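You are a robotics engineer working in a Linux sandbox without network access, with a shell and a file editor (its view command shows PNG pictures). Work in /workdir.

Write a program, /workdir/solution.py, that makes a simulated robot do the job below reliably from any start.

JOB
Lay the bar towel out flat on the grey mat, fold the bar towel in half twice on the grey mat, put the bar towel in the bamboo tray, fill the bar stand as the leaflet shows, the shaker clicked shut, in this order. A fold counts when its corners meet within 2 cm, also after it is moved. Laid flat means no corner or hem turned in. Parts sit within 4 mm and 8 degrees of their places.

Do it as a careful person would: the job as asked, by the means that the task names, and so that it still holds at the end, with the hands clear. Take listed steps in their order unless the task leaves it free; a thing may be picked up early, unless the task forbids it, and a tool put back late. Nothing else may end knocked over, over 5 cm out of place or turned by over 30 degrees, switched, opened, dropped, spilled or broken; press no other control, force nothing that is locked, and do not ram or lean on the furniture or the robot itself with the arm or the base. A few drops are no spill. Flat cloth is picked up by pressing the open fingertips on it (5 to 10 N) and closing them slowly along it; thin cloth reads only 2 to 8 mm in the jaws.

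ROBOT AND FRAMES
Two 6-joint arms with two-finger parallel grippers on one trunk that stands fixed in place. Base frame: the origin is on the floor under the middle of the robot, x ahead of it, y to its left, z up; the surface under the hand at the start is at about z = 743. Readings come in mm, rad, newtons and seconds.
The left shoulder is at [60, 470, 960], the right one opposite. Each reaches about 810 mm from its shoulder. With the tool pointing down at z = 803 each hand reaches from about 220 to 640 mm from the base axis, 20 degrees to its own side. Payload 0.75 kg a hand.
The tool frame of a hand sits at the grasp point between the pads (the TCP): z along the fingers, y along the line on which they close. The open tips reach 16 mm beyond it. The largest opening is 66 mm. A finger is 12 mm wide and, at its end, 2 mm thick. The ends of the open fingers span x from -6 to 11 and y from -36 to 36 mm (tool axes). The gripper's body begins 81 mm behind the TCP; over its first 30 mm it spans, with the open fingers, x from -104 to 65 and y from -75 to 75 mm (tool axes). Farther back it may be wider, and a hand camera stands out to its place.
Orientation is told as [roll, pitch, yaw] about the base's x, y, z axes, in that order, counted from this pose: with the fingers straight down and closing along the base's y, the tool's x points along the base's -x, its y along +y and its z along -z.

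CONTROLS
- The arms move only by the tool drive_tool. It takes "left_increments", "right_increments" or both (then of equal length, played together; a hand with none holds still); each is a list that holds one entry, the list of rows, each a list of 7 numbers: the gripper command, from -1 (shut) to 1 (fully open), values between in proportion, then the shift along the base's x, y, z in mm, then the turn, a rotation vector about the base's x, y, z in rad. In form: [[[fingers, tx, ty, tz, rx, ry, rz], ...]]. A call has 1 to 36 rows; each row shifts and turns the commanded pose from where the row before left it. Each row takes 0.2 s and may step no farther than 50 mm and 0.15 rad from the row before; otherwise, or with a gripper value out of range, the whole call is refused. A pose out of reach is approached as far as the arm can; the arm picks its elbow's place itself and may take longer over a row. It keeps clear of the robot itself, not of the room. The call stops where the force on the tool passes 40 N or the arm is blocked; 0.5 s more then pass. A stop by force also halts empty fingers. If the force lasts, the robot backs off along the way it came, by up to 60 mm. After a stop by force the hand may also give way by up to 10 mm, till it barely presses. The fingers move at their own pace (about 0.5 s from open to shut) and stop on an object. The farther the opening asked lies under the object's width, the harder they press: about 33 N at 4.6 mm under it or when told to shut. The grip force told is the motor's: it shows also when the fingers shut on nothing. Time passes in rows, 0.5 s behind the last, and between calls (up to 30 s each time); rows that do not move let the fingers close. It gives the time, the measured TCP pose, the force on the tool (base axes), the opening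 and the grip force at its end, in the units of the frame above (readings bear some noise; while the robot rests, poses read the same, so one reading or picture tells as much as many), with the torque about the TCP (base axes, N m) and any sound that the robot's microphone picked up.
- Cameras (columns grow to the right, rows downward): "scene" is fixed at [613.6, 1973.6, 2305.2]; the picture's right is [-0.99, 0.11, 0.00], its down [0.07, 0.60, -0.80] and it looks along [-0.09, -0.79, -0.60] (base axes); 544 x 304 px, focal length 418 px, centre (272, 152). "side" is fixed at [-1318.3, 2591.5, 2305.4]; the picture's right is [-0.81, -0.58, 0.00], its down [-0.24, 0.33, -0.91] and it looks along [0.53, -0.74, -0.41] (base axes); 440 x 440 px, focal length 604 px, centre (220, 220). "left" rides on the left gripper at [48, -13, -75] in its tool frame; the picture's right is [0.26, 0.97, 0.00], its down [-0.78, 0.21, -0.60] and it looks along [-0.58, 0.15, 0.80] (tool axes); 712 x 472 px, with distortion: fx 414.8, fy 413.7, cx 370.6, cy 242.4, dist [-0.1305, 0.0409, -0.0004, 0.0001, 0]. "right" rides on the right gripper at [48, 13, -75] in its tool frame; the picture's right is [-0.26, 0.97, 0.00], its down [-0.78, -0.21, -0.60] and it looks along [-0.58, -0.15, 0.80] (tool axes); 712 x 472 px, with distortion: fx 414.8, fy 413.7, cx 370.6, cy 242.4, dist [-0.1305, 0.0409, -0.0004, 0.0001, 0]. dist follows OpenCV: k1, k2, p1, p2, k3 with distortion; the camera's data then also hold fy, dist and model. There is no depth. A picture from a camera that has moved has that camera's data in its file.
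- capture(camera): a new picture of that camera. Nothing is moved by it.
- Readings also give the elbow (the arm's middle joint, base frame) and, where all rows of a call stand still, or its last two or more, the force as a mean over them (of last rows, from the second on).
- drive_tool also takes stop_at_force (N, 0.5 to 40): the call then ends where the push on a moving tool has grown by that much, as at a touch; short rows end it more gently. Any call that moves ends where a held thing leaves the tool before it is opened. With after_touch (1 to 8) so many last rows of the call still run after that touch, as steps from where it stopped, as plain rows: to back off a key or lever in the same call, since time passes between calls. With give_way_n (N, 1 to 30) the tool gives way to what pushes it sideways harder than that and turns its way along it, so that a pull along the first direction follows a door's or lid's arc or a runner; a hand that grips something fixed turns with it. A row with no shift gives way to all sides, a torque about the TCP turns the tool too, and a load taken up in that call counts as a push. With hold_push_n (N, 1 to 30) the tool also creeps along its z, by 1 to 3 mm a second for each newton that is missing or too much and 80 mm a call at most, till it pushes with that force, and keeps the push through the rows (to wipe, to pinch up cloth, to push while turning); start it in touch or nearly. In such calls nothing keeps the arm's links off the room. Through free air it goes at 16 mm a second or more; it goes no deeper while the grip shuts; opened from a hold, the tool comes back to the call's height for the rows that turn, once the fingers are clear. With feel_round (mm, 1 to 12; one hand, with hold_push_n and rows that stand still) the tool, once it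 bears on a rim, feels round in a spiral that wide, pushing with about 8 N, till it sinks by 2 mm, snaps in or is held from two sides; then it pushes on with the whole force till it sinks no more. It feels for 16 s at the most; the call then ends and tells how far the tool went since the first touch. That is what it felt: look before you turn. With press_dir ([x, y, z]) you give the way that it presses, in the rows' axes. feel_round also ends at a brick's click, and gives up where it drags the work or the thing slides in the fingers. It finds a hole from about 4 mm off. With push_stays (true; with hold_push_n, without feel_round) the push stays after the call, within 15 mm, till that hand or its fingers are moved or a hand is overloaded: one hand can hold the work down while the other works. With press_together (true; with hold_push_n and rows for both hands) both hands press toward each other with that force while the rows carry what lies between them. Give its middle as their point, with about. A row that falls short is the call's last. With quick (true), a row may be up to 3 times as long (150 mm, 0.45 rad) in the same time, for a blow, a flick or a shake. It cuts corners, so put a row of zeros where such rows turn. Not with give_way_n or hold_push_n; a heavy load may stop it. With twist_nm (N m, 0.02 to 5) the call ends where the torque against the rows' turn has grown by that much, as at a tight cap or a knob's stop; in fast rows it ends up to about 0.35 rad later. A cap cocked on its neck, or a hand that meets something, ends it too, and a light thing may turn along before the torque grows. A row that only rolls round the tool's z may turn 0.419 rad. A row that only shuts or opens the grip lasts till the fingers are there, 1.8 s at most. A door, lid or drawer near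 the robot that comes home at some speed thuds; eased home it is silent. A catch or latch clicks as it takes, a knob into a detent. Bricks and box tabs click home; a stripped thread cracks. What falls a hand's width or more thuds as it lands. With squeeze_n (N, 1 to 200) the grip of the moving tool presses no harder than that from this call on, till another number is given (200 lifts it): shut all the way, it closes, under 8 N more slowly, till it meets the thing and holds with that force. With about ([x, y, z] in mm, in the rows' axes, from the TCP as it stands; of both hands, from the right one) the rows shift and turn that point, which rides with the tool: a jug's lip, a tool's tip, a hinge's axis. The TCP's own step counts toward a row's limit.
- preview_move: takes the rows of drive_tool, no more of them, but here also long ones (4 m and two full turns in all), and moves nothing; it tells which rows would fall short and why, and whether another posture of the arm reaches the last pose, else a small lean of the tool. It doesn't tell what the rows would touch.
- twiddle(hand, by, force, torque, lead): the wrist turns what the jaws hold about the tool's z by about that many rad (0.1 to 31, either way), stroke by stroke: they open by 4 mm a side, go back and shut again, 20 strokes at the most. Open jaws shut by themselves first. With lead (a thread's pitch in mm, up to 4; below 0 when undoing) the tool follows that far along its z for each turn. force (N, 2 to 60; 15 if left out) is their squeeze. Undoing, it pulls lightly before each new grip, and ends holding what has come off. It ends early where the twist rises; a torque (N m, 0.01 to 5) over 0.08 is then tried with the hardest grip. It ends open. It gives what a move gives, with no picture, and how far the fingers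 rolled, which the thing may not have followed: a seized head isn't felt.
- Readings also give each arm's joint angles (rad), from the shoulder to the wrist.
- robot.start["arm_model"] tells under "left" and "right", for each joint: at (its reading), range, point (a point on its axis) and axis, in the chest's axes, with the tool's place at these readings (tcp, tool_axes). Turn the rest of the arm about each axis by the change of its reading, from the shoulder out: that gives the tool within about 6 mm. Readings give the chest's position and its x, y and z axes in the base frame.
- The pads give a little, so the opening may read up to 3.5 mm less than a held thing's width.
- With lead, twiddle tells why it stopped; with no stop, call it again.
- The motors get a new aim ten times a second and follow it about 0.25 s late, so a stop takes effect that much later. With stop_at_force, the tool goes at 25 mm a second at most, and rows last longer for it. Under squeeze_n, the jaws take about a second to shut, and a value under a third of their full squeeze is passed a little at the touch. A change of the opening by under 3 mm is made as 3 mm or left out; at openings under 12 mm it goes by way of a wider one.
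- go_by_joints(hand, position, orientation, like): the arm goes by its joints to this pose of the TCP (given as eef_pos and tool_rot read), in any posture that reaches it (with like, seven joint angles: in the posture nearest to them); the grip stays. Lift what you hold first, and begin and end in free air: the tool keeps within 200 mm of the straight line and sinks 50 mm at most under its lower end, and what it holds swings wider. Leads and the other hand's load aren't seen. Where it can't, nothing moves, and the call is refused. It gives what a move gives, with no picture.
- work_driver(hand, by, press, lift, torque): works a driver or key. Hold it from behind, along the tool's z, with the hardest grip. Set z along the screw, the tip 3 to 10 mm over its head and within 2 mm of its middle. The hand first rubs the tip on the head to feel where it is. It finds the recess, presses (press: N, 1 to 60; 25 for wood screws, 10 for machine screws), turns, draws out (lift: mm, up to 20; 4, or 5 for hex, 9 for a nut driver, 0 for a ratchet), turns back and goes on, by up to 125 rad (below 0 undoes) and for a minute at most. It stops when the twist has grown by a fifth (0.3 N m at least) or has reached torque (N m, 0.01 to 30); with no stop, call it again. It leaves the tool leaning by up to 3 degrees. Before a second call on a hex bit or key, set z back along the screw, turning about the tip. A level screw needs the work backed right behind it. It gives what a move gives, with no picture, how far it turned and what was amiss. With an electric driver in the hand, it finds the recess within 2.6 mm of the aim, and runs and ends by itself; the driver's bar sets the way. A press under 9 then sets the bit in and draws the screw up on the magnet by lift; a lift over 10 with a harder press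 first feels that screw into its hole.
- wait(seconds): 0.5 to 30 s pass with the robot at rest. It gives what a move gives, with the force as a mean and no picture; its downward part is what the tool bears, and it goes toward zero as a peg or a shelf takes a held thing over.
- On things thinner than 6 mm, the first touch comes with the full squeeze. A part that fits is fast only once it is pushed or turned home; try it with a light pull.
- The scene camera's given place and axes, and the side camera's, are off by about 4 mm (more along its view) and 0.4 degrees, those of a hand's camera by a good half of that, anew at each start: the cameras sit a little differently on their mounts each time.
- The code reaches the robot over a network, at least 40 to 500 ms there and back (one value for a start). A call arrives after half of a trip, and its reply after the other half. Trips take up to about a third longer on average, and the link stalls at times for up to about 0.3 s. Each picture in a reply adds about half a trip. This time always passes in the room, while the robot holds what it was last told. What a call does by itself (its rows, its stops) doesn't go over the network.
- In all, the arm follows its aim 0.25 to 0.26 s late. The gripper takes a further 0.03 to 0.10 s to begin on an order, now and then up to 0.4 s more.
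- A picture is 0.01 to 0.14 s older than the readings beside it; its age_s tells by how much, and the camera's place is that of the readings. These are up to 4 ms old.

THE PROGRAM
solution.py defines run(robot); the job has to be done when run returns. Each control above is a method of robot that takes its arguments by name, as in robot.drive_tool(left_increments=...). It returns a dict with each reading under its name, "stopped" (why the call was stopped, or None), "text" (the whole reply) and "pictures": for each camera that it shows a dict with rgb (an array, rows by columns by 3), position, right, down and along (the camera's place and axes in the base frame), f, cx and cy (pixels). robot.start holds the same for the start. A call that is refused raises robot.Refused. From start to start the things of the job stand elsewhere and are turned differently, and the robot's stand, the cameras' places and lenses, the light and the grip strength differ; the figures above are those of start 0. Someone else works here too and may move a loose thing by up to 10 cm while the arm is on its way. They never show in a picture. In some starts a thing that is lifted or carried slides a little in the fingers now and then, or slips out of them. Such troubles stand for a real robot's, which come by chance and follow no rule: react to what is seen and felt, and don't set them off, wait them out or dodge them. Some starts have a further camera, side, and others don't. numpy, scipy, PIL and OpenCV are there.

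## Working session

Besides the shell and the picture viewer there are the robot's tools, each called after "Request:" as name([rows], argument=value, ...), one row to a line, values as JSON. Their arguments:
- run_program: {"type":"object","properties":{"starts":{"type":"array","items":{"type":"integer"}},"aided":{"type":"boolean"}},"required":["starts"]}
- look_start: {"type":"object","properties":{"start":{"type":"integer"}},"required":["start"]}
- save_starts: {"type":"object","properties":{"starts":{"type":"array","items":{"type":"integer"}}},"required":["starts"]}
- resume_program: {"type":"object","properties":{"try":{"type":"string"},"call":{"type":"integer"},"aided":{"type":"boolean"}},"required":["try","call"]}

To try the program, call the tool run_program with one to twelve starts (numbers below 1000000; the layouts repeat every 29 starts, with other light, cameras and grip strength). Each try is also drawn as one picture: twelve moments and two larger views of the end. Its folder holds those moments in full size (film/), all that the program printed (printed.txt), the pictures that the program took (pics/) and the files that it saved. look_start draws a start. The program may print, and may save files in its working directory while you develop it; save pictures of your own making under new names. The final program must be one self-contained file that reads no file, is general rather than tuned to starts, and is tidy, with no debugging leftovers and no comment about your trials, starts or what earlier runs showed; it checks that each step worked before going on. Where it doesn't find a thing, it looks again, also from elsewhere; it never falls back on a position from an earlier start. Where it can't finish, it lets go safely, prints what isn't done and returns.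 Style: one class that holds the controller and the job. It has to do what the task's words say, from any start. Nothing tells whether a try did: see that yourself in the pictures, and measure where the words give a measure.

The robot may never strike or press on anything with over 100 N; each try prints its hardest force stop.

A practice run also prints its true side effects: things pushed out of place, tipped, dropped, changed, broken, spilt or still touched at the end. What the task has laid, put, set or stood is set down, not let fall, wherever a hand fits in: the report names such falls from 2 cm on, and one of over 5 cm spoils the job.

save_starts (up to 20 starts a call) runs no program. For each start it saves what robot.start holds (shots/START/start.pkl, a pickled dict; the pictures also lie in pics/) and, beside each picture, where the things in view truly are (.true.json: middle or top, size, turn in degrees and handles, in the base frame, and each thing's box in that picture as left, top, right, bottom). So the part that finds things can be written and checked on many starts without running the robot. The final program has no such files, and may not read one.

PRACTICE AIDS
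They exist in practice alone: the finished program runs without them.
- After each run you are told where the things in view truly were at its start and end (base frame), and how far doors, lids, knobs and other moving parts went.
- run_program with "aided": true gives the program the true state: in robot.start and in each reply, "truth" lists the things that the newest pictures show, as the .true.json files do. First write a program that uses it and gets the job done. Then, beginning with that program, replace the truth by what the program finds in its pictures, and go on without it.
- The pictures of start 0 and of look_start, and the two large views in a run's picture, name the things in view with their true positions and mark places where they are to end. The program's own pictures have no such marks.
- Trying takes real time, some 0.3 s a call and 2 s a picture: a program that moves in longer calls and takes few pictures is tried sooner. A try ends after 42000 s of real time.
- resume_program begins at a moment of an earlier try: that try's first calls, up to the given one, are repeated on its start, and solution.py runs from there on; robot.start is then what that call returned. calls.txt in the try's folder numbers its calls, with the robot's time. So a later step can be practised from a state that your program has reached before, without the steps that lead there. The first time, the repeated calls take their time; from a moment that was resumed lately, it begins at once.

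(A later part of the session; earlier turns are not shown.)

```bash
cd /workdir && cat src/40_towel.py src/90_main.py
```

```text
    # ------------------------------------------------------------------ handling cloth

    def ground(self, point):
        """Height of cloth that lies at a place."""
        return CLOTH_Z if (np.abs(point - self.mat)[:2] < MAT_HALF + 10).all() else TABLE_Z + 1

    def touch_pose(self, hand, point, heading):
        """Both fingertips level at a point, closing across heading or nearly so. None if out of reach."""
        choices = [(skew, lean, back) for skew in np.linspace(-0.6, 0.6, 7) for lean in np.linspace(0, 0.7, 15)
                   for back in (0, 1)]
        for skew, lean, back in sorted(choices, key=lambda c: 2 * abs(c[0]) + 0.7 * c[1] + 0.8 * c[2]):
            rotation = attitude(heading + skew + np.pi * back, lean)
            position = point - rotation @ lowest_tip(lean)
            if all(self.reach(hand, (position + rise * UP, rotation)) is not None for rise in (-10, 70)):
                return position, rotation
        return None

    def pair(self, middle, half, roll=0.0):
        """Poses that face each other with the fingertips on either side of a point, tipped as far as need be."""
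        poses = {}
        for hand in HANDS:
            axis = unit([-SIDE[hand], -np.clip((middle[2] - CLOTH_Z - 20) / 40, 0, 2), 0])
            for tilt in np.arange(0.0, 1.5, 0.05):
                rotation = turn(tilt * axis) @ turn([0, -roll, 0]) @ attitude(-SIDE[hand] * np.pi / 2, 0.1)
                poses[hand] = middle + [0, SIDE[hand] * half, 0] - rotation @ TIP, rotation
                if self.reach(hand, (poses[hand][0] + [5, 0, 10], rotation)) is not None:
                    break
        return poses

    def span(self):
        return norm(self.tip("left") - self.tip("right"))

    def check_hold(self, hands):
        for hand in hands:
            if self.gap(hand) < CLOTH_GAP:
                raise Trouble(f"the towel is not in the {hand} hand")

    def come_down(self, goals, opening):
        """Bring the fingertips from above to just over the cloth."""
        if any(pose is None for pose in goals.values()):
            raise Trouble("the towel is out of reach")
        self.opening.update({hand: opening for hand in goals})
        self.swing({hand: (position + 70 * UP, rotation) for hand, (position, rotation) in goals.items()})
        for rise in (14, 4):
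            self.glide({hand: [(position + rise * UP, rotation)] for hand, (position, rotation) in goals.items()}, 30)

    def rise(self, hands, height):
        count = int(height / 20) + 1
        self.drive(dict.fromkeys(hands, np.tile([0, 0, height / count, 0, 0, 0], (count, 1))))

    def pinch(self, goals, opening=PLEAT):
        """Press the open fingertips on the cloth, close them slowly along it and lift it a little."""
        self.come_down(goals, opening)
        ramp = np.r_[[opening] * 4, np.arange(opening - 10, 2, -10), 0, 0]
        if self.drive(dict.fromkeys(goals, np.zeros((len(ramp), 6))), dict.fromkeys(goals, ramp),
                      hold_push_n=6, press_dir=[0, 0, -1]):
            self.set_fingers(goals, 0, 3)
        self.rise(goals, 30)
        self.say('pinch', {h: self.gap(h) for h in goals})  #DBG
        self.check_hold(goals)

    def carry(self, stations, step=30.0):
        """Lead the hands that hold the towel through a list of poses by hand."""
        stopped = self.glide({hand: [poses[hand] for poses in stations] for hand in stations[0]}, step)
        self.check_hold(stations[0])
        if stopped:
            raise Trouble("the hands were stopped while they carried the towel")

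    def tauten(self, middle, half):
        """Lift the towel to a place and part the hands, but not against taut cloth. Tells half of their distance."""
        self.carry([self.pair(middle, min(self.span() / 2, half) - 12)])
        if self.glide({hand: [pose] for hand, pose in self.pair(middle, half).items()}, stop_at_force=18):
            self.say('taut stop', self.span(), self.force('left'), self.force('right'))  #DBG
        self.check_hold(HANDS)
        self.say('taut', self.span(), 2 * half)  #DBG
        return min(half, self.span() / 2 + 2)

    def let_go(self, hands):
        self.set_fingers(hands, FULL_OPENING, 3)
        self.rise(hands, 60)

    def withdraw(self, hands, way):
        """Open the fingers a little and draw them off a hem."""
        rows = np.r_[[[0, 0, 2, 0, 0, 0]] * 2, [[*np.divide(way, 8), 0, 0, 0]] * 8]
        self.drive(dict.fromkeys(hands, rows), dict.fromkeys(hands, 16))
        self.rise(hands, 50)

    # ------------------------------------------------------------------ spreading the towel

    def corner_pose(self, hand, corner, by_hem):
        """Where to pinch a corner: by a pleat along its long hem, or across its tip."""
        if by_hem:
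            way, point = corner["long"], corner["point"] + HEM_INSET * corner["long"] + (PLEAT / 2 + STUB) * corner["short"]
        else:
            way, point = corner["inward"], corner["point"] + PINCH_DEPTH * corner["inward"]
        return self.touch_pose(hand, at_height(point, self.ground(point)), bearing(way))

    def take_corners(self, corners, by_hem=True):
        """Pinch corners, and note how much of the long hem each grip uses up."""
        self.say('corners', {h: (c['point'], round(c['score'], 2)) for h, c in corners.items()})  #DBG
        by_hem = {hand: by_hem and corner["score"] > FLAT_CORNER for hand, corner in corners.items()}
        self.inset.update({hand: HEM_INSET if by_hem[hand] else 1.4 * PINCH_DEPTH for hand in corners})
        self.pinch({hand: self.corner_pose(hand, corner, by_hem[hand]) for hand, corner in corners.items()},
                   PLEAT if any(by_hem.values()) else FULL_OPENING)

    def take_any_corner(self, view):
        """Pick the towel up where its outline looks most like one of its corners. Tells the hand."""
        hands = HANDS if view["middle"][1] > self.mat[1] + 120 else HANDS[::-1]
        middle = {"point": view["middle"], "inward": compass(self.outward(hands[0], view["middle"])), "score": -1}
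        for corner in sorted(view["corners"], key=lambda c: self.dice.uniform(0, 0.2) - c["score"]) + [middle]:
            for hand in hands:
                if self.corner_pose(hand, corner, False) is not None:
                    self.swing({OTHER[hand]: self.resting_pose(OTHER[hand])})
                    self.take_corners({hand: corner}, False)
                    return hand
        raise Trouble("the towel is out of reach")

    def trail(self, hand, twist):
        """Let the towel hang from one hand, then draw it over the mat so that its far end lies stretched out."""
        x, first = self.mat[0] - 60, -SIDE[hand] * 90
        last = self.mat[1] + 180 if hand == "left" else 0.4 * self.mat[1] - 280
        low = max(840, 1130 - 0.8 * abs(last - first))
        self.swing({OTHER[hand]: self.resting_pose(OTHER[hand])})
        position = self.pose(hand)[0]
        rotation = attitude(SIDE[hand] * (twist - np.pi / 2))
        self.swing({hand: self.aloft(hand, [min(position[0], 540), position[1], 1130], rotation)})
        self.check_hold([hand])
        self.carry([{hand: self.aloft(hand, [x, first, 1190], rotation)}], 45)
        self.carry([{hand: self.aloft(hand, point, rotation)} for point in np.linspace([x, first, 1150], [x, last, low], 3)])

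    def hold_diagonal(self, holder):
        """Trail the towel until its far end is a flat corner opposite the held one, and pinch that too.

        Tells the hand that has the new corner, and whether its long hem runs away from the robot (1) or toward it (-1).
        """
        for attempt, twist in enumerate((0.1, -0.2, 0.4, 0.1, 0.1)):
            self.trail(holder, twist)
            hand, held = OTHER[holder], self.tip(holder)
            view = self.see_towel(self.look_at(hand, at_height(held + [0, SIDE[hand] * 290, 0], CLOTH_Z), -SIDE[hand] * 1.4))
            if not view["corners"]:
                raise Trouble("the towel's far end is not to be seen")
            end = max(view["corners"], key=lambda c: SIDE[hand] * c["point"][1] + 25 * c["score"])
            along = self.stripe_direction(view, end["point"], 120)
            self.say('end len', norm(end["point"] - held), 'score', end['score'], 'stripes', along); self.tw()  #DBG
            if norm(end["point"] - held) < 1.55 * norm(TOWEL_HALF):
                self.take_corners({hand: end}, False)
                middle = (held + self.tip(hand)) / 2
                self.carry([{holder: self.aloft(holder, at_height(middle + [0, SIDE[holder] * 130, 0], 790)),
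                             hand: self.aloft(hand, at_height(middle + [0, SIDE[hand] * 140, 0], 820))}])
                self.let_go([holder])
                holder = hand
            elif end["score"] > FLAT_CORNER or attempt >= 3:
                self.take_corners({hand: end})
                slant = np.cross(end["long"], end["short"])[2] if end["score"] > FLAT_CORNER else along[0] * along[1]
                return hand, 1 if slant * SIDE[holder] > 0 else -1
        raise Trouble("no two opposite corners of the towel were found")

    def hold_long_hem(self, keeper, way):
        """Lay the towel down doubled along its diagonal; one hand then changes over to the upper flap's corner."""
        half = self.tauten(self.mat + [-20, -40, 310], 186)
        wipes = ((70, 240), (-50, 120), (-130, 110), (-140, 280), (-140, 230), (20, 70), (120, 16))
        self.carry([self.pair(self.mat + [-way * x - 20, -40, z], half) for x, z in wipes])
        hand = OTHER[keeper]
        self.let_go([hand])
        held = at_height(self.tip(keeper), CLOTH_Z)
        view = self.see_towel(self.look_at(hand, held + [way * 150, SIDE[hand] * 270, 0], -SIDE[hand] * 1.3, 400))

        def merit(corner):
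            hem = held - corner["point"]
            return corner["score"] + unit(hem) @ corner["long"] - abs(norm(hem) - 2 * TOWEL_HALF[1] + 20) / 100

        self.say('flap', keeper, np.array([merit(c) for c in view["corners"]])); self.tw(); self.mark('W')  #DBG
        if max(map(merit, view["corners"]), default=0) < 0.2:
            raise Trouble("the corner of the towel's upper flap is hidden")
        self.take_corners({hand: max(view["corners"], key=merit)})

    def towel_place(self):
        """Where the flat towel's middle belongs: on the mat, a little toward the robot and away from the bar."""
        return at_height(self.mat + [-15, -18, 0], CLOTH_Z)

    def lay_out(self):
        """Let the towel hang from a long hem and draw it onto the mat, toward the robot.

        The fingers leave along the mat, trailing, which unrolls the pleats that they held.
        """
        left, right = (self.inset[hand] for hand in HANDS)
        place = self.towel_place() + [0, (right - left) / 2, 0]
        half = self.tauten(place + [40, 0, 300], TOWEL_HALF[1] - (left + right) / 2 - 2)
        end = PLEAT + STUB - TOWEL_HALF[0]
        stations = ((165, 280, 0), (165, 225, 0), (65, 120, 0.2), (-15, 55, 0.4), (end + 10, 25, 0.5), (end, 8, 0.5))
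        self.carry([self.pair(place + [x, 0, z], half, roll) for x, z, roll in stations])
        self.say('down', self.span(), self.tip('left') - place, self.tip('right') - place)  #DBG
        self.withdraw(HANDS, [-90, 0, 0])

    @staticmethod
    def outermost(views, direction):
        return max(views["left"]["corners"] + views["right"]["corners"], key=lambda c: c["point"] @ direction + 30 * c["score"])

    def lay_again(self, views, axes, way):
        """Take a long hem by its corners and lay the towel anew."""
        self.take_corners({hand: self.outermost(views, axes @ [way, SIDE[hand], 0]) for hand in HANDS})
        self.lay_out()

    def smooth(self, views, axes, way):
        """Press on two opposite corners and stroke them apart."""
        goals, rows = {}, {}
        for hand in HANDS:
            out = SIDE[hand] * np.array([way, 1, 0])
            point = self.outermost(views, axes @ out)["point"] - axes @ (out * [16, 30, 0])
            goals[hand] = self.touch_pose(hand, point, bearing(-axes @ (out * [0, 1, 0])))
            rows[hand] = np.outer([0] * 4 + [6] * 5, np.r_[unit(axes @ (out * [*TOWEL_HALF, 0])), 0, 0, 0])
        self.come_down(goals, 0)
        self.drive(rows, hold_push_n=3, press_dir=[0, 0, -1])
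        self.rise(HANDS, 50)

    # ------------------------------------------------------------------ folding

    def fold_lengthwise(self, middle, axes):
        """Lift the flat towel by both ends of its middle line, so that its halves fall together, and lay it down."""
        half = TOWEL_HALF[1] - 18
        self.pinch({hand: self.touch_pose(hand, middle + SIDE[hand] * half * axes[:, 1], bearing(-SIDE[hand] * axes[:, 1]))
                    for hand in HANDS}, PLEAT)
        place = self.towel_place()
        self.carry([self.pair(place + [x, 0, z], half) for x, z in ((0, 170), (60, 135), (-10, 60), (-70, 20), (-100, 6))], 20)
        self.let_go(HANDS)

    def rolled(self, tip, roll, yaw=0.0):
        """The right hand, closing along y, with its fingers swung to the left by roll, or more if it takes more."""
        for more in np.arange(0.0, 1.5, 0.05):
            for lean in (0.0, 0.1, 0.2):
                rotation = turn(yaw * UP) @ turn([roll + more, 0, 0]) @ attitude(0.0, lean)
                position = tip - rotation @ TIP
                if all(self.reach("right", (position + [0, 4, z], rotation)) is not None for z in (-8, 10)):
                    return position, rotation
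        raise Trouble("the towel is out of reach")

    def take_edge(self, edge, yaw, thickness, bite):
        """Take all layers at the towel's right edge: one finger holds them down, the other scrapes them up to it."""
        inward = compass(yaw + np.pi / 2)

        def pose(opening):
            roll = min(thickness / opening, EDGE_ROLL)
            return self.rolled(at_height(edge + (bite - opening / 2) * inward, edge[2] + opening / 2 * roll), roll, yaw)

        ramp = np.r_[[bite + 12] * 6, np.arange(bite + 5, 8, -7), 0, 0]
        poses = [pose(max(opening, 10)) for opening in ramp]
        rows = increments(poses)
        self.come_down({"right": poses[0]}, ramp[0])
        if self.drive({"right": rows}, {"right": ramp[1:]}, hold_push_n=7, press_dir=[0, 0, -1]):
            self.set_fingers(["right"], 0, 3)
        self.say('edge', self.gap('right'), self.tip('right') - edge)  #DBG
        self.rise(["right"], 30)
        self.check_hold(["right"])

    @staticmethod
    def end_corners(view, side):
        """The far and the near corner at the folded towel's left (side 1) or right end."""
        if len(view["corners"]) < 2:
            raise Trouble("the folded towel's end is not to be seen")
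        corners = [max(view["corners"], key=lambda c: c["point"] @ [way, side, 0])["point"] for way in (1, -1)]
        return on_level(view, project(view, corners), CLOTH_Z + 4)

    def lead_edge(self, stations, yaw=0.0, step=20.0):
        self.carry([{"right": self.rolled(np.asarray(tip, float), roll, yaw)} for tip, roll in stations], step)

    def fold_across(self, views):
        """Take the strip by its right end, draw it well into that hand's reach, and turn the end over onto the other."""
        far, near = self.end_corners(views["right"], -1)
        self.take_edge(at_height(far - 56 * unit(far - near), MAT_Z), 0.0, 6.5, BITE)
        start = at_height([self.tip("right")[0], self.mat[1] - 10 - 2 * TOWEL_HALF[1] + BITE, 0], CLOTH_Z + 45)
        self.lead_edge([(at_height(self.tip("right"), CLOTH_Z + 40), EDGE_ROLL), (start, EDGE_ROLL)])
        far, near = self.end_corners(self.see_towel(self.look_at("left", self.mat + [-50, -20, 0], -np.pi / 2, 380)), 1)
        self.say('left end', far, near); self.tw()  #DBG
        end = far - 56 * unit(far - near) - [2, BITE + 4, 0]
        self.swing({"left": self.resting_pose("left")})
        arc = ((0.12, 90), (0.35, 120), (0.6, 110), (0.85, 65), (0.97, 30), (1, 14))
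        self.lead_edge([(at_height(start + part * (end - start), CLOTH_Z + z), EDGE_ROLL - 0.8 * part) for part, z in arc])
        self.say('flipped', self.tip('right') - end, self.pose('right')[1][:, 2] * 100)  #DBG
        self.withdraw(["right"], [0, 60, 0])

    def draw_into_tray(self, views):
        """Take the folded towel by its back and draw it over the rim, so low that its layers stay together."""
        _, tray, yaw = self.find_tray()
        inward = compass(yaw - np.pi / 2)
        self.take_edge(at_height(self.end_corners(views["right"], -1).mean(0), MAT_Z), 0.0, 14.0, self.bite)
        end = tray + 72 * inward
        self.lead_edge([(at_height(self.tip("right") - [0, 10, 0], TRAY_RIM_Z + 22), self.r0),
                        (at_height(tray - 90 * inward, TRAY_RIM_Z + 22), self.r0), (end - 20 * inward + 23 * UP, self.r0),
                        (end + 6 * UP, self.r0)], yaw, 15)
        self.drive({"right": np.tile([0, -3, 1, 0, 0, 0], (4, 1))}, {"right": [12, 20, 28, 36]})
        self.rise(["right"], 60)


def run(robot):
    Bartender(robot).work()
```

```bash
cd /workdir && sed -n 95,175p src/05_funcs.py; cat dev/rig.py dev/ex.py
```

```text
    return ((pixels >= margin) & (pixels < size - margin)).all(axis=-1)


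def meet(origins, directions):
    """The point nearest to several rays, and its largest distance from them."""
    across = np.eye(3) - np.einsum("ni,nj->nij", directions, directions)
    point = np.linalg.lstsq(across.sum(0), np.einsum("nij,nj->i", across, origins), rcond=None)[0]
    return point, norm(np.einsum("nij,nj->ni", across, point - np.asarray(origins))).max()


def disc(radius):
    return cv2.getStructuringElement(cv2.MORPH_ELLIPSE, (2 * radius + 1, 2 * radius + 1))


def grow(mask, radius):
    """Dilate a mask, or erode it for a negative radius."""
    change = cv2.dilate if radius > 0 else cv2.erode
    return change(mask.astype(np.uint8), disc(abs(radius))) > 0


def magenta(rgb):
    """How far a colour lies from green: high for the towel, near zero for greys, low for wood, lowest for gold."""
    image = np.log(cv2.GaussianBlur(rgb.astype(np.float32), (0, 0), 0.8) + 15)
    return image[..., 0] + image[..., 2] - 2 * image[..., 1]


def chart(view, image, z):
    """A picture redrawn on the level plane at height z, indexed by x and y in mm from CHART_ORIGIN."""
    x, y = np.mgrid[:CHART_SIZE[0] // 4, :CHART_SIZE[1] // 4] * 4 + 1.5
    pixels = project(view, np.dstack([x, y, np.full(x.shape, z)]) + CHART_ORIGIN).astype(np.float32)
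    return cv2.remap(image.astype(np.float32), cv2.resize(pixels, CHART_SIZE[::-1]), None, cv2.INTER_LINEAR)


def on_chart(image, points):
    return sample(image.astype(np.float32, copy=False), (np.asarray(points) - CHART_ORIGIN)[..., 1::-1])


def chart_points(cells, z):
    return np.c_[cells, np.full(len(cells), z)] + CHART_ORIGIN


def largest_patch(mask):
    labels, count = ndimage.label(mask)
    return labels == 1 + np.bincount(labels.ravel())[1:].argmax() if count else mask


def fit_line(points):
    """Middle and direction (from the first point toward the last) of a line through points, and their scatter."""
    middle = points.mean(0)
    _, spread, axes = np.linalg.svd(points - middle, full_matrices=False)
    return middle, axes[0] * np.sign(axes[0] @ (points[-1] - points[0]) + 1e-9), spread[1] / np.sqrt(len(points))


def outline(mask, z):
    """Points 1 mm apart, anticlockwise around a patch of the chart."""
    contour = max(cv2.findContours(mask.astype(np.uint8), cv2.RETR_EXTERNAL, cv2.CHAIN_APPROX_NONE)[0], key=len)
    cells = ndimage.gaussian_filter1d(contour[:, 0, ::-1].astype(float), 1.5, axis=0, mode="wrap")
    length = np.r_[0, np.cumsum(norm(np.diff(cells, axis=0)))]
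    return chart_points(np.column_stack([np.interp(np.arange(length[-1]), length, column) for column in cells.T]), z)


def rectangle(points):
    """Middle, axes (nearest to the base's) and size of a patch that is about rectangular."""
    angle = np.radians(cv2.minAreaRect(points[:, :2].astype(np.float32))[2])
    axes = turn(wrap(4 * angle) / 4 * UP)
    low, high = np.percentile(points @ axes, [2, 98], axis=0)
    return axes @ (low + high) / 2, axes, (high - low)[:2] / 0.96


def depth_in(profile, points):
    """How far points lie inside a round part, given in the part's own axes; negative outside."""
    heights, radii = profile.T
    inward = np.interp(points[..., 2], heights, radii) - norm(points[..., :2])
    level = np.minimum(points[..., 2] - heights[0], heights[-1] - points[..., 2])
    return np.where(np.maximum(inward, level) < 0, -np.hypot(inward, level), np.minimum(inward, level))


def hidden_by(profile, eye, points, behind=False):
    """Whether a round part lies on the lines of sight before points, or also behind them; all in the part's axes."""
    way = unit(points - eye)
    size = profile[-1, 0] / 2 + 20
import os
os.environ['OMP_NUM_THREADS']='1'; os.environ['OPENBLAS_NUM_THREADS']='1'
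import sys,pickle,time,traceback,re,glob
from job import *
cv2.setNumThreads(1)
np.set_printoptions(precision=1,suppress=True,linewidth=220)
def mine(b,p): return (np.array(p,float)-b.truth['grey mat']['top'])@turn(-b.mat_yaw*UP)+b.mat
class Tap:
    def __init__(s,robot,rig): s._r=robot; s._g=rig; s.start=robot.start; s.Refused=robot.Refused
    def __getattr__(s,n):
        def f(**k):
            t=time.time(); o=getattr(s._r,n)(**k); g=s._g; g.n+=1
            if n!='capture': pickle.dump((g.n,n,k,{a:b for a,b in o.items() if a not in('truth','pictures','text')}),open('calls.pkl','ab'))
            if o.get('truth'): g.truth.update({x['name']:x for x in o['truth']})
            if n!='capture' and 'time' in o:
                hs=[h for h in HANDS if h+'_increments' in k]
                snd=[l for l in o['text'].split('\n') if re.search('sound|heard|click|thud|short|felt|feel',l)]
                print(g.n,n,{a:b for a,b in k.items() if 'incr' not in a},'t',o['time'],'real',round(time.time()-t),*[(h[0],len(k[h+'_increments'][0]),o[h+'_eef_pos'],o[h+'_contact_force'],o[h+'_finger_gap']) for h in hs],o['stopped'] or '',snd or '',file=g.calls,flush=True)
            return o
        return f
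class Rig(Bartender):
    def __init__(s,robot,state=None):
        s.n=0; s.truth={x['name']:x for x in robot.start.get('truth',[])}
        s.out=open('out.txt','w'); s.calls=open('moves.txt','w'); os.makedirs('v',exist_ok=True)
        s.start_no=int(re.search(r'start(\d+)',os.getcwd()).group(1))
        if state:
            s.__dict__.update(pickle.load(open(state,'rb'))); s.robot=Tap(robot,s); s.now=robot.start if 'left_eef_pos' in robot.start else s.now
        else: super().__init__(Tap(robot,s))
        pickle.dump((s.n,'start',{},{a:b for a,b in s.now.items() if a not in('truth','pictures','text')}),open('calls.pkl','wb'))
    def say(s,*a): print(f'[{s.n}]',*[np.round(x,2) if isinstance(x,float) else x for x in a],file=s.out,flush=True)
    def state(s): return {k:v for k,v in s.__dict__.items() if k not in('robot','out','calls')}
    def mark(s,name):
        pickle.dump(s.state(),open(f'state_{s.n}_{name}.pkl','wb')); s.say('MARK',name,'t',s.now.get('time'))
    def look(s,hand):
        v=super().look(hand); w={k:x for k,x in v.items() if k!='rgb'}; w['png']=cv2.imencode('.jpg',v['rgb'][...,::-1],[1,97,cv2.IMWRITE_JPEG_SAMPLING_FACTOR,cv2.IMWRITE_JPEG_SAMPLING_FACTOR_444])[1]; w['truth']=dict(s.truth)
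        pickle.dump(w,open(f'v/{s.n:04d}_{hand}.pkl','wb')); v['n']=s.n; return v
    def corners(s): return mine(s,s.truth['bar towel']['own_corners'])
    def tw(s):
        t=s.truth.get('bar towel')
        if t: s.say('   TRUE',np.round(s.corners()-s.mat).astype(int).tolist(),t['lies_open'],t['top_z'],{k:v for k,v in t.items() if k not in('name','centre','corners','own_corners','lies_open','top_z','box')} or '')
def loadv(f):
    v=pickle.load(open(f,'rb')); v['rgb']=cv2.imdecode(v['png'],1)[...,::-1].copy(); v['file']=f; v['n']=int(os.path.basename(f)[:4]); return v
class Off(Bartender):
    def __init__(s,f):
        if os.path.isdir(f): f=sorted(glob.glob(f+'/state_*.pkl'),key=os.path.getmtime)[-1]
        s.__dict__.update(pickle.load(open(f,'rb')))
    def say(s,*a): print(*a)
    def tw(s): pass
    def mark(s,n): pass
def _tr(s,name): return [t for n,t in s.truth.items() if n.endswith(name)][0]
def _foot(s,name):
    t=_tr(s,name); return mine(s,t['centre'])-PROFILES[name][-1,0]/2*UP
def _off(s,name,foot):
    try: return foot-_foot(s,name)
    except Exception: return ''
for c in (Rig,Off): c.tr=_tr; c.foot=_foot; c.off=_off
def calls(d):
    f=open(d+'/calls.pkl','rb'); o=[]
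    while True:
        try: o.append(pickle.load(f))
        except EOFError: return o
from rig import *
def go(main,state=None):
    def run(robot):
        b=Rig(robot,state(robot) if callable(state) else state)
        try: main(b)
        except Exception: b.say(traceback.format_exc()[-700:])
        b.mark('end')
    return run
def st(run,name):
    def f(robot):
        s=int(re.search(r'start(\d+)',os.getcwd()).group(1))
        return sorted(glob.glob(f'/workdir/runs/{run}_start{s}/state_*_{name}.pkl'))[-1]
    return f
def overview(b,hands=HANDS):
    g={}
    for h in hands:
        R=attitude(-SIDE[h]*1.57,0.0)
        p=b.mat+[-70,SIDE[h]*310,340]
        while b.reach(h,(p,R)) is None: p=p+[0,SIDE[h]*8,-3]
        g[h]=(p,R)
    b.opening={h:66 for h in HANDS}
    b.swing(g)
    vs=[b.see_towel(b.look(h)) for h in hands]; b.tw(); return vs
def tc(b): return b.corners()
def down(b,h,p,heading=None):
    heading=b.outward(h,p) if heading is None else heading
    q,R=b.touch_pose(h,at_height(p,744),heading)
    b.swing({h:(q+60*UP,R)}); b.glide({h:[(q+4*UP,R)]},25)
def hold(b,h,p,n=14):
    b.opening[h]=40; down(b,h,p); b.drive({h:np.zeros((4,6))},hold_push_n=n,press_dir=[0,0,-1],push_stays=True)
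def wipe(b,h,p,q,n=2,w=0):
    b.opening[h]=w; down(b,h,p); b.drive({h:np.zeros((3,6))},hold_push_n=n,press_dir=[0,0,-1])
    e,R=b.touch_pose(h,at_height(q,b.tip(h)[2]),b.outward(h,q))
    b.glide({h:[(e,R)]},15,hold_push_n=n,press_dir=[0,0,-1]); b.say('wiped',b.tip(h)-q,b.force(h)); b.shift([h],50*UP)
def spread(b,hands,w,n=4):
    ramp=np.r_[[0]*4,np.arange(8,w,8),w,w]
    b.drive({h:np.zeros((len(ramp),6)) for h in hands},{h:ramp for h in hands},hold_push_n=n,press_dir=[0,0,-1])
def closeups(b,idx):
    cs=tc(b)
    for h,i in idx: b.look_at(h,cs[i],b.outward(h,cs[i]),200)
def runno(): return int(re.search(r'runs/(\d+)',os.getcwd()).group(1))
def sv(b,n):
    views,pts=b.survey_mat(); m,a,s=rectangle(pts); b.say('RECT',n,m-b.mat,bearing(a[:,0]),s,len(pts)); b.mark(n); return views,m,a,s
def peek(b,h,target,heading,d=300):
    v=b.look_at(h,target,heading,d); b.tw(); return v
def edge_pinch(b,h,edge,inward,bite=36,w=50,roll=0.05,push=8,layers=2):
    side=np.sign(inward[1]); heading=bearing(inward)-side*np.pi/2
    point=at_height(edge+(bite-w/2)*inward,744.5)
    p,R=b.touch_pose(h,point,heading); T=turn(roll*np.cross(inward,UP))
    b.come_down({h:(point+T@(p-point),T@R)},w)
    ramp=np.r_[[w]*4,np.arange(w-8,2,-8),0,0]
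    rows=np.outer(-np.diff(ramp,prepend=w)/2,np.r_[inward,0,0,0])
    if b.drive({h:rows},{h:ramp},hold_push_n=push,press_dir=[0,0,-1]): b.say('resend'); b.set_fingers([h],0,3)
    b.say('edge',b.gap(h),b.tip(h)-edge)
def tipped(b,h,tip,rot):
    axis=np.cross(compass(b.outward(h,tip)),UP)*[1,0.0,1]
    for t in np.arange(0,1.2,0.04):
        R=turn(t*unit(axis))@rot; p=tip-R@TIP
        if b.reach(h,(p+10*UP,R)) is not None and b.reach(h,(p,R)) is not None: return p,R
def flip(b,m,a,end=148):
    p,rot=b.pose('right')
    def at(y,z): return {'right':tipped(b,'right',at_height(m+y*a[:,1],744+z),rot)}
    b.carry([at(-140,30),at(-110,70),at(-50,100),at(20,100),at(90,70),at(end-8,25),at(end,8)],20); b.look('right'); b.look('left'); b.tw()
def both_pinch(b,h,edge,inward,ell=22,w=50,stub=8,roll=0.025,push=7,follow=0.0):
    side=np.sign(inward[1]); heading=bearing(inward)-side*np.pi/2; ax=np.cross(inward,UP)
    def pose(c,r,z=745.5):
        point=at_height(edge+c*inward,z); p,R=b.touch_pose(h,point,heading); T=turn(r*ax); return point+T@(p-point),T@R
    b.come_down({h:pose(ell-w/2,-0.1,748)},w)
    back=stub+w-ell
    b.drive({h:np.outer([0]*4+[back/5]*5+[0],np.r_[inward,0,0,0])},hold_push_n=3,press_dir=[0,0,-1]); b.look(h)
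    b.say('back',b.tip(h)-edge)
    b.glide({h:[pose(stub+w/2,roll,747)]}); b.look(h); b.say('level',b.tip(h)-edge,b.pose(h)[1][2,1]*100)
    ramp=np.r_[[w]*4,np.arange(w-8,2,-8),0,0]
    rows=np.outer(-np.diff(ramp,prepend=w)/2*follow,np.r_[inward,0,0,0])
    if b.drive({h:rows},{h:ramp},hold_push_n=push,press_dir=[0,0,-1]): b.say('resend'); b.set_fingers([h],0,3)
    b.say('both',b.gap(h),b.tip(h)-edge,b.pose(h)[1][2,1]*100)
def ep2(b,h,edge,inward,bite=56,w=66,dh=6.5,push=7,most=0.35,zb=743):
    """inner finger stays, outer finger scrapes along the mat"""
    best=None
    for side in (1,-1):
        heading=bearing(inward)-side*np.pi/2
        if best is None or np.cos(heading-b.outward(h,edge))>best[0]: best=np.cos(heading-b.outward(h,edge)),heading
    heading=best[1]; ax=np.cross(inward,UP)
    def pose(g,lean,dz=0):
        r=np.arcsin(min(dh/max(g,1),np.sin(most))); R=turn(-r*ax*-1)@attitude(heading,lean)
        if R[:,2]@inward<0: R=turn(-r*ax)@attitude(heading,lean)
        point=at_height(edge+(bite-g/2*np.cos(r))*inward,zb+g/2*np.sin(r)+dz)
        return point-R@(TIP+[min(5,25*lean),0,0]),R
    for lean in np.arange(0,0.8,0.05):
        if all(b.reach(h,pose(g,lean,dz)) is not None for g,dz in ((w,70),(w,-8),(8,-8),(8,20))): break
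    b.come_down({h:pose(w,lean)},w)
    b.drive({h:np.zeros((4,6))},hold_push_n=push,press_dir=[0,0,-1]); b.say('touch',lean,b.tip(h)-edge,b.pose(h)[1][2,1]*100); b.look(h)
    ramp=np.r_[w,np.arange(w-7,8,-7),0,0]
    ps=[pose(max(g,10),lean) for g in np.r_[w,ramp]]
    rows=np.array([np.r_[q[0]-p[0],turn_vector(q[1]@p[1].T)] for p,q in zip(ps,ps[1:])])
    if b.drive({h:rows},{h:ramp},hold_push_n=push,press_dir=[0,0,-1]): b.say('resend'); b.set_fingers([h],0,3)
    b.say('edge',b.gap(h),b.tip(h)-edge,b.pose(h)[1][2,1]*100)
def rolled(b,h,tip,rho,yaw=0.0):
    for r in np.arange(rho,0.9,0.05):
        for lean in (0,0.1,0.2,0.3):
            R=turn(yaw*UP)@turn([r,0,0])@attitude(0,lean); p=tip-R@TIP
            if b.reach(h,(p+[0,4,10],R)) is not None and b.reach(h,(p,R)) is not None: return p,R
def flip2(b,m,a,bite,off,rho=-0.6):
    x=m[0]+off; y0=b.tip('right')[1]; D=m[1]+187-(b.mat[1]+5)
    def at(y,z,r): return {'right':rolled(b,'right',np.array([x,y,744+z]),r)}
    b.carry([at(y0,35,0.35),at(y0-D+10,45,0.35)],20)
    v=b.see_towel(b.look_at('left',b.mat+[-50,0,0],-1.57,380)); b.tw()
    cs=[max(v['corners'],key=lambda c:c['point']@[s,1,0])['point'] for s in (1,-1)]; b.say('left end',cs)
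    x=cs[0][0]-(67-off); e=(cs[0][1]+cs[1][1])/2-bite; y1=b.tip('right')[1]
    b.swing({'left':(np.array([480,300,900]),attitude(-2.0,0.4))})
    b.carry([at(y1+f*(e-y1),z,0.35+f*(rho-0.35)) for f,z in ((0.12,90),(0.35,120),(0.6,110),(0.85,65),(0.97,30),(1,16))],20)
    b.say('flipped',b.tip('right')-[x,e,744],b.pose('right')[1][:,2]*100); b.look('right'); b.look('left'); b.tw()
```

```bash
cd /workdir && cat src/60_bar.py; sed -n '/def search_stand/,$p' src/50_bar_vision.py
```

```text
    # ------------------------------------------------------------------ filling the stand

    def room(self, points, skip=()):
        """How far points stay from the bar parts, also while they rise."""
        gaps = [100.0]
        for name, foot in self.parts.items():
            if name not in skip:
                local = points - foot
                gaps.append((np.c_[local[:, 2], norm(local[:, :2])][:, None] - PROFILES[name]).max(2).min())
        return min(gaps)

    def seat(self, name):
        """Where a part's foot belongs."""
        if name in SITS_ON:
            top = self.parts[SITS_ON[name]] + PROFILES[SITS_ON[name]][-1, 0] * UP
        else:
            top = self.stand[:3] + HOLES[name][0] * compass(self.stand[3])
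        return top - GRIPS[name][1] * UP

    def route(self, name, lean, first, last):
        """Poses that carry a part, clear of the others, from over its place to over its seat."""
        foot, seat = self.parts[name], self.seat(name)
        asides = wrap(last - self.outward("left", seat)), wrap(first - self.outward("left", foot))
        position, rotation = grip_pose(name, 0, 0, lean)
        shape = np.r_[hand_shape(grip_width(name)), (ring(-10, PROFILES[name][:, 1].max())[0] - position) @ rotation]
        level, stations = seat[2] + GRIPS[name][1] + 25, []
        for place, aside in zip(np.linspace(seat, foot, 20), np.linspace(*asides, 20)):
            stations.append([place, self.outward("left", place) + aside])
            while self.room(placed(self.aloft("left", *grip_pose(name, at_height(place, level), stations[-1][1], lean)),
                                   shape), [name]) < 14:
                level += 10
            for station in stations[-2:]:
                station[0] = at_height(station[0], level)
        return [self.aloft("left", *grip_pose(name, place, heading, lean)) for place, heading in stations[::-1]]

    def plan_move(self, name, twist=None):
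        """The lean and the two headings of a grip that best clears the other parts; it may have to turn the part."""
        hand = hand_shape(min(grip_width(name) + 16, FULL_OPENING))
        shaker = ["tin", "dome", "cap"] if name in SITS_ON else [name]

        def merit(place, heading, lean, skip):
            pose = grip_pose(name, place, heading, lean)
            postures = [self.reach("left", raised(pose, rise)) for rise in (-10, 30, 70)]
            if any(joints is None or abs(joints[5]) > 2.8 for joints in postures) or np.ptp(postures, axis=0).max() > 1:
                return -np.inf
            room, stretch = self.room(placed(pose, hand), skip), norm(placed(pose, -200 * UP) - self.shoulder("left"))
            return (min(room, 14) + min(room, 30) / 8 - max(stretch - 560, 0) / 10
                    - wrap(heading - self.outward("left", place)) ** 2 / 2)

        plans = []
        headings = np.radians(np.arange(0, 360, 10))
        for lean in np.arange(0.0, 0.75, 0.1):
            taking = np.array([merit(self.parts[name], heading - (twist or 0), lean, [name]) for heading in headings])
            for i, heading in enumerate(headings):
                first = taking.argmax() if twist is None else i
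                total = taking[first] + merit(self.seat(name), heading, lean, shaker) - 8 * lean
                plans.append((total, lean, headings[first] - (twist or 0), heading))
        total, *plan = max(plans)
        self.say('plan', name, total, np.degrees(plan))  #DBG
        if total == -np.inf:
            raise Trouble(f"the {name} cannot be brought to its place")
        return plan

    def look_over(self, place, heading, lean):
        """A picture from the empty left hand, over a place and higher than all the parts."""
        self.opening["left"] = FULL_OPENING
        self.swing({"left": self.aloft("left", at_height(place, OVER_BAR_Z), attitude(heading, lean))})
        return self.look("left")

    def look_down_at(self, target, heading, lean):
        return self.look_over(target - (30 + (OVER_BAR_Z - target[2]) * np.tan(lean)) * compass(heading), heading, lean)

    def check_part(self, name, view):
        foot, quality = self.fit_part([view], name, self.parts[name])
        self.say('check', name, foot - self.parts[name], quality, self.off(name, foot), self.tr(name).get('tilt'))  #DBG
        if quality < GOOD_FIT:
            raise Trouble(f"the {name} is not where it should be")
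        self.parts[name] = foot

    def check_stand(self, name, heading, lean):
        """Find the stand's exact place, with the hand held as it will work at a part's seat. Tells the view."""
        for aside, lean in ((0, lean), (1.2, 0.1), (-1.2, 0.1)):
            view = self.look_down_at(at_height(self.seat(name), STAND_Z), heading + aside, lean)
            stand, quality = self.fit_stand([view], self.stand)
            self.say('stand', (stand - self.stand) * [1, 1, 1, 100], stand[2], quality)  #DBG
            if quality > GOOD_FIT:
                break
        else:
            raise Trouble("the stand is not where it was")
        for seated in self.seated:
            self.parts[seated] = self.parts[seated] + (stand - self.stand)[:3]
        self.stand = stand
        return view

    def label_turn(self):
        """Look at the bottle from all round. Tells how far to turn it for its label to face the stand's front."""
        headings = self.outward("left", self.parts["bottle"]) + np.array([-2.3, -0.9, 0.9, 2.3])
        views = [self.look_over(self.parts["bottle"] - 150 * compass(heading), heading, 0.25) for heading in headings]
        self.say('label', np.degrees(wrap(self.see_label(views) - self.mat_yaw - np.radians(self.tr('bottle')['yaw'] - 90))))  #DBG
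        return wrap(self.stand[3] - np.pi / 2 - self.see_label(views))

    def levers(self, point):
        """How a point of the left tool moves with each joint."""
        position, rotation, points, axes = self.chain("left", self.joints("left"))
        return np.cross(axes, position + rotation @ point - points)

    def lower(self, point, target, gate, least):
        """Lower a point of the left tool toward a target till something bears it, or it is at the least height.

        Waist and wrist, which have little play, keep it over the target, with most care at the height of the gate.
        Tells the height that is left.
        """
        for _ in range(40):
            miss = target - placed(self.pose("left"), point)
            self.say('   lower', -miss, 0, self.force('left'))  #DBG
            if self.force("left")[2] > TOUCH_FORCE or -miss[2] < least + 1:
                break
            drop = np.clip((-miss[2] - gate) / 3, 3.5, 10)
            if 0 < -miss[2] - gate < 7 and norm(miss[:2]) > 0.9:
                drop = 1.5
            joints = self.reach("left", raised(self.pose("left"), -drop), self.joints("left"))
            if joints is None:
                raise Trouble("the left hand is at the end of its reach")
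            joints += np.linalg.pinv(self.levers(point)[:, :2].T * [1, 0, 0, 0, 1, 0]) @ (0.7 * miss[:2])
            if self.follow({"left": [joints]}):
                raise Trouble("the left hand was stopped on its way down")
        return -miss[2]

    def holds_part(self):
        return self.gap("left") > self.opening["left"] + 2

    def take_part(self, name, heading, lean):
        """Grip a part after a last look at it, and note its pose in the tool frame."""
        self.check_part(name, self.look_down_at(self.parts[name] + GRIPS[name][0] / 2 * UP, heading, lean))
        foot, height = self.parts[name], GRIPS[name][0]
        position, rotation = grip_pose(name, foot, heading, lean)
        self.opening["left"] = grip_width(name) + 16
        self.glide({"left": [self.aloft("left", at_height(position, OVER_BAR_Z), rotation), (position + 35 * UP, rotation)]}, 20)
        if self.lower(PAD, foot + height * UP, 0, 0) > 6:
            raise Trouble(f"the fingers did not get down to the {name}")
        self.set_fingers(["left"], grip_width(name) - 10, 5)
        self.say('grip', self.gap('left'), grip_width(name))  #DBG
        if abs(self.gap("left") - grip_width(name)) > 5:
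            raise Trouble(f"the fingers missed the {name}")
        position, rotation = self.pose("left")
        foot = (foot - position) @ rotation
        self.held = foot - [0, (foot + height * rotation[2])[1], 0], rotation.T

    def carry_part(self, name, poses):
        """Lift a part gently, and lead it through poses."""
        for path, step in ((poses[:1], 10), (poses[1:], 25)):
            if self.glide({"left": path}, step) or not self.holds_part():
                raise Trouble(f"the {name} slipped or was stopped on its way")

    def press(self, point, force):
        """Press straight down with a point of the left tool, and let up again."""
        joints, bend = self.joints("left"), -force * self.levers(point)[:, 2] / 1000 * JOINT_GIVE
        slack = np.clip(self.slack["left"] + bend / JOINT_PLAY, -1, 1) - self.slack["left"]
        self.drive({"left": increments([self.aim_of("left", joints + part * bend, self.slack["left"] + part * slack)
                                        for part in (0, 0.25, 0.5, 0.75, 1, 1, 1, 1, 0.5, 0)])})
        self.say('press', force, placed(self.pose('left'), point) - placed(self.true_pose('left', joints), point), self.now['left_contact_force'], self.clicks, self.now['stopped'])  #DBG

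    def click_home(self, point):
        """Press ever harder with a point of the left tool till a click is heard. Tells whether it was."""
        for force in (10, 17, 23, 28, 33):
            if not self.clicks:
                self.press(point, force)
        return self.clicks > 0

    def close_cap(self, heading, lean):
        """Press the cap home with the shut fingertips, as it would slide in a grip."""
        top, rotation, tip = self.parts["cap"] + PROFILES["cap"][-1, 0] * UP, attitude(heading, lean), lowest_tip(lean)
        self.set_fingers(["left"], 0, 3)
        self.glide({"left": [(top + 20 * UP - rotation @ tip, rotation)]}, 10)
        done = abs(self.lower(tip, top, 0, -10)) < 7 and self.click_home(tip)
        self.clear_hand()
        if not done:
            raise Trouble("the cap does not click shut")

    def set_down(self, name, place, depth, rotation):
        """Lower a held part, upright, to a place at some depth under a rim. Tells the height that is left."""
        self.glide({"left": [(place + (depth + 32) * UP - rotation @ self.held[0], rotation)]}, 15)
        self.fit_held(name, place)
        if name != "cap":
            rotation = turn(np.cross(rotation @ self.held[1][:, 2], UP)) @ rotation
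        self.glide({"left": [(place + (depth + 20) * UP - rotation @ self.held[0], rotation)]}, 15)
        return self.lower(self.held[0], place, depth, -12)

    def insert(self, name, rotation):
        """Set a held part into its seat; where it meets the rim, lift it and try a little aside."""
        depth, self.clicks = GRIPS[name][1], 0
        for n, aside in enumerate(((0, 0), (0, 0), (-2, 0), (2, 0), (0, 2), (0, -2))):
            place = self.seat(name) + at_height(rotation[:, :2] @ aside, 0)
            height = self.set_down(name, place, depth, rotation)
            self.say('height', n, height, self.clicks)  #DBG
            if not self.holds_part():
                break
            if height < 6 and (name != "dome" or self.click_home(self.held[0])):
                return
        raise Trouble(f"the {name} did not go into its place")

    def put_back(self, name, route):
        nearest = np.argmin([norm((pose[0] - self.pose("left")[0])[:2]) for pose in route])
        if nearest:
            self.carry_part(name, route[nearest::-1])
        self.set_down(name, self.parts[name], 0, route[0][1])

    def move_part(self, name):
        """Bring a part to its seat, and see that it is there. If it does not go in, it is put back."""
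        lean, first, last = self.plan_move(name, self.label_turn() if name == "bottle" else None)
        view = self.check_stand(name, last, lean)
        if name in SITS_ON:
            self.check_part(SITS_ON[name], view)
        self.take_part(name, first, lean)
        self.mark('held' + name)  #DBG
        route = self.route(name, lean, first, last)
        try:
            self.carry_part(name, route)
            self.insert(name, attitude(last, lean))
        except Trouble:
            if self.holds_part():
                self.put_back(name, route)
            raise
        self.release_part()
        self.parts[name] = self.seat(name)
        if name in HOLES:
            self.check_part(name, self.check_stand(name, last, lean))
            if norm((self.parts[name] - self.seat(name))[:2]) > 10:
                raise Trouble(f"the {name} does not sit in its hole")
        elif not self.clicks:
            self.close_cap(last, lean)
        self.seated.append(name)

    def clear_hand(self):
        """Raise the left hand over all the parts."""
        position, rotation = self.pose("left")
        if position[2] < OVER_BAR_Z - 10:
            self.glide({"left": [self.aloft("left", at_height(position, OVER_BAR_Z), rotation)]}, 15)

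    def release_part(self):
        self.set_fingers(["left"], min(self.gap("left") + 16 + 10 * (not self.holds_part()), FULL_OPENING), 4)
        self.clear_hand()
        self.swing({"right": self.resting_pose("right")})

    def fill_stand(self):
        for _ in range(8):
            missing = self.survey_bar()
            try:
                for name in list(GRIPS)[len(self.seated):]:
                    if name in missing or "stand" in missing:
                        raise Trouble(f"the {' and the '.join(missing)} cannot be found")
                    self.move_part(name)
                return
            except Trouble as trouble:
                self.say('Trouble:', trouble, self.now['stopped'], self.pose('left')[0])  #DBG
                reason = trouble
                self.release_part()
        raise reason
    def search_stand(self, views, grid):
        """Find the stand by its holes and by the parts that are in them."""
        maps = [self.likeness_map(views, name, PROFILES[name], grid + (STAND_Z - TABLE_Z - GRIPS[name][1]) * UP)
                if name in self.seated else self.likeness_map(views, "hole", np.array([[STAND_Z - TABLE_Z, radius]]), grid)
                for name, (_, radius) in HOLES.items()]
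        yaws = np.radians(np.arange(0, 360, 2))
        votes = np.array([sum(ndimage.shift(likeness, -along / 3 * compass(yaw)[:2], order=1)
                              for likeness, (along, _) in zip(maps, HOLES.values())) for yaw in yaws])
        best = np.unravel_index(votes.argmax(), votes.shape)
        self.stand = np.r_[grid[best[1:]][:2], STAND_Z, yaws[best[0]]]
        for name in self.seated:
            self.parts[name] = self.seat(name)

    def search_bar(self, views):
        """Find the stand and the loose parts anywhere beside the mat. Tells the names of what was not found."""
        x, y = np.mgrid[150:810:3, 60:720:3]
        grid = np.dstack([x, y + self.mat[1], np.full(x.shape, TABLE_Z)])
        self.search_stand(views, grid)
        free = (np.abs((grid - self.stand[:3]) @ turn(self.stand[3] * UP))[..., :2] > STAND_HALF + 5).any(2)
        loose = [name for name in GRIPS if name not in self.seated]
        maps = {name: self.likeness_map(views, name, PROFILES[name], grid) for name in loose}
        while maps:
            name = max(maps, key=lambda name: (maps[name] * free).max())
            self.parts[name] = grid[np.unravel_index((maps.pop(name) * free).argmax(), free.shape)]
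            free &= norm(grid - self.parts[name]) > PROFILES[name][:, 1].max() + 12
        quality = {}
        self.stand, quality["stand"] = self.fit_stand(views, self.stand)
        for name in loose:
            fits = [self.fit_part(views, name, self.parts[name])]
            if name == loose[0] and fits[0][1] < GOOD_FIT + 0.15:
                fits.append(self.fit_part(views, name, self.seat(name), 3))
            self.parts[name], quality[name] = max(fits, key=lambda fit: fit[1])
        self.say('bar', {n: round(100 * q) for n, q in quality.items()})  #DBG
        return [name for name in quality if quality[name] < GOOD_FIT]

    def survey_bar(self):
        """Look at the bar things from several sides, and from more if need be. Tells the names of what is missing."""
        views = []
        self.swing({"right": self.resting_pose("right")})
        for stations in (((380, 360, 0.9), (380, 430, -0.6), (540, 380, 0.0), (450, 330, -1.3)),
                         ((560, 540, 0.4), (300, 560, 1.4), (290, 300, -1.8), (540, 200, -0.5))):
            views += [self.look_at("left", np.array([x, self.mat[1] + y, STAND_Z]), heading, 440) for x, y, heading in stations]
            missing = self.search_bar(views)
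            if not missing:
                break
        return missing

    def see_label(self, views):
        """The heading of the bottle's label, a patch that is bluer than the glass below it."""
        out = compass(np.radians(np.arange(360)))
        total, weight = np.zeros((2, 360)), 0.02
        for view in views:
            foot = self.fit_part([view], "bottle", self.parts["bottle"])[0]
            points = foot + 15.5 * out + np.r_[8:23:2, 30:45:2][:, None, None] * UP
            pixels = project(view, points)
            blue = sample(np.log((view["rgb"][..., 2] + 10.0) / (view["rgb"][..., 0] + 10.0)), pixels)
            seen = np.maximum((unit((view["eye"] - foot) * [1, 1, 0]) * out).sum(1) - 0.4, 0)
            seen *= sample(view["cues"][..., 4], pixels).min(0) * self.in_sight(view["eye"], points[8], ["bottle"])
            contrast = blue[8:].mean(0) - blue[:8].mean(0)
            total += seen * np.array([contrast, ndimage.gaussian_filter1d(contrast, 4, order=1, mode="wrap")])
            weight += seen
        contrast, slope = total / weight
        sides = np.roll(slope, LABEL_DEGREES // 2) - np.roll(slope, -(LABEL_DEGREES // 2))
        return np.radians((ndimage.uniform_filter1d(contrast, LABEL_DEGREES, mode="wrap") + 3 * sides).argmax())
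```

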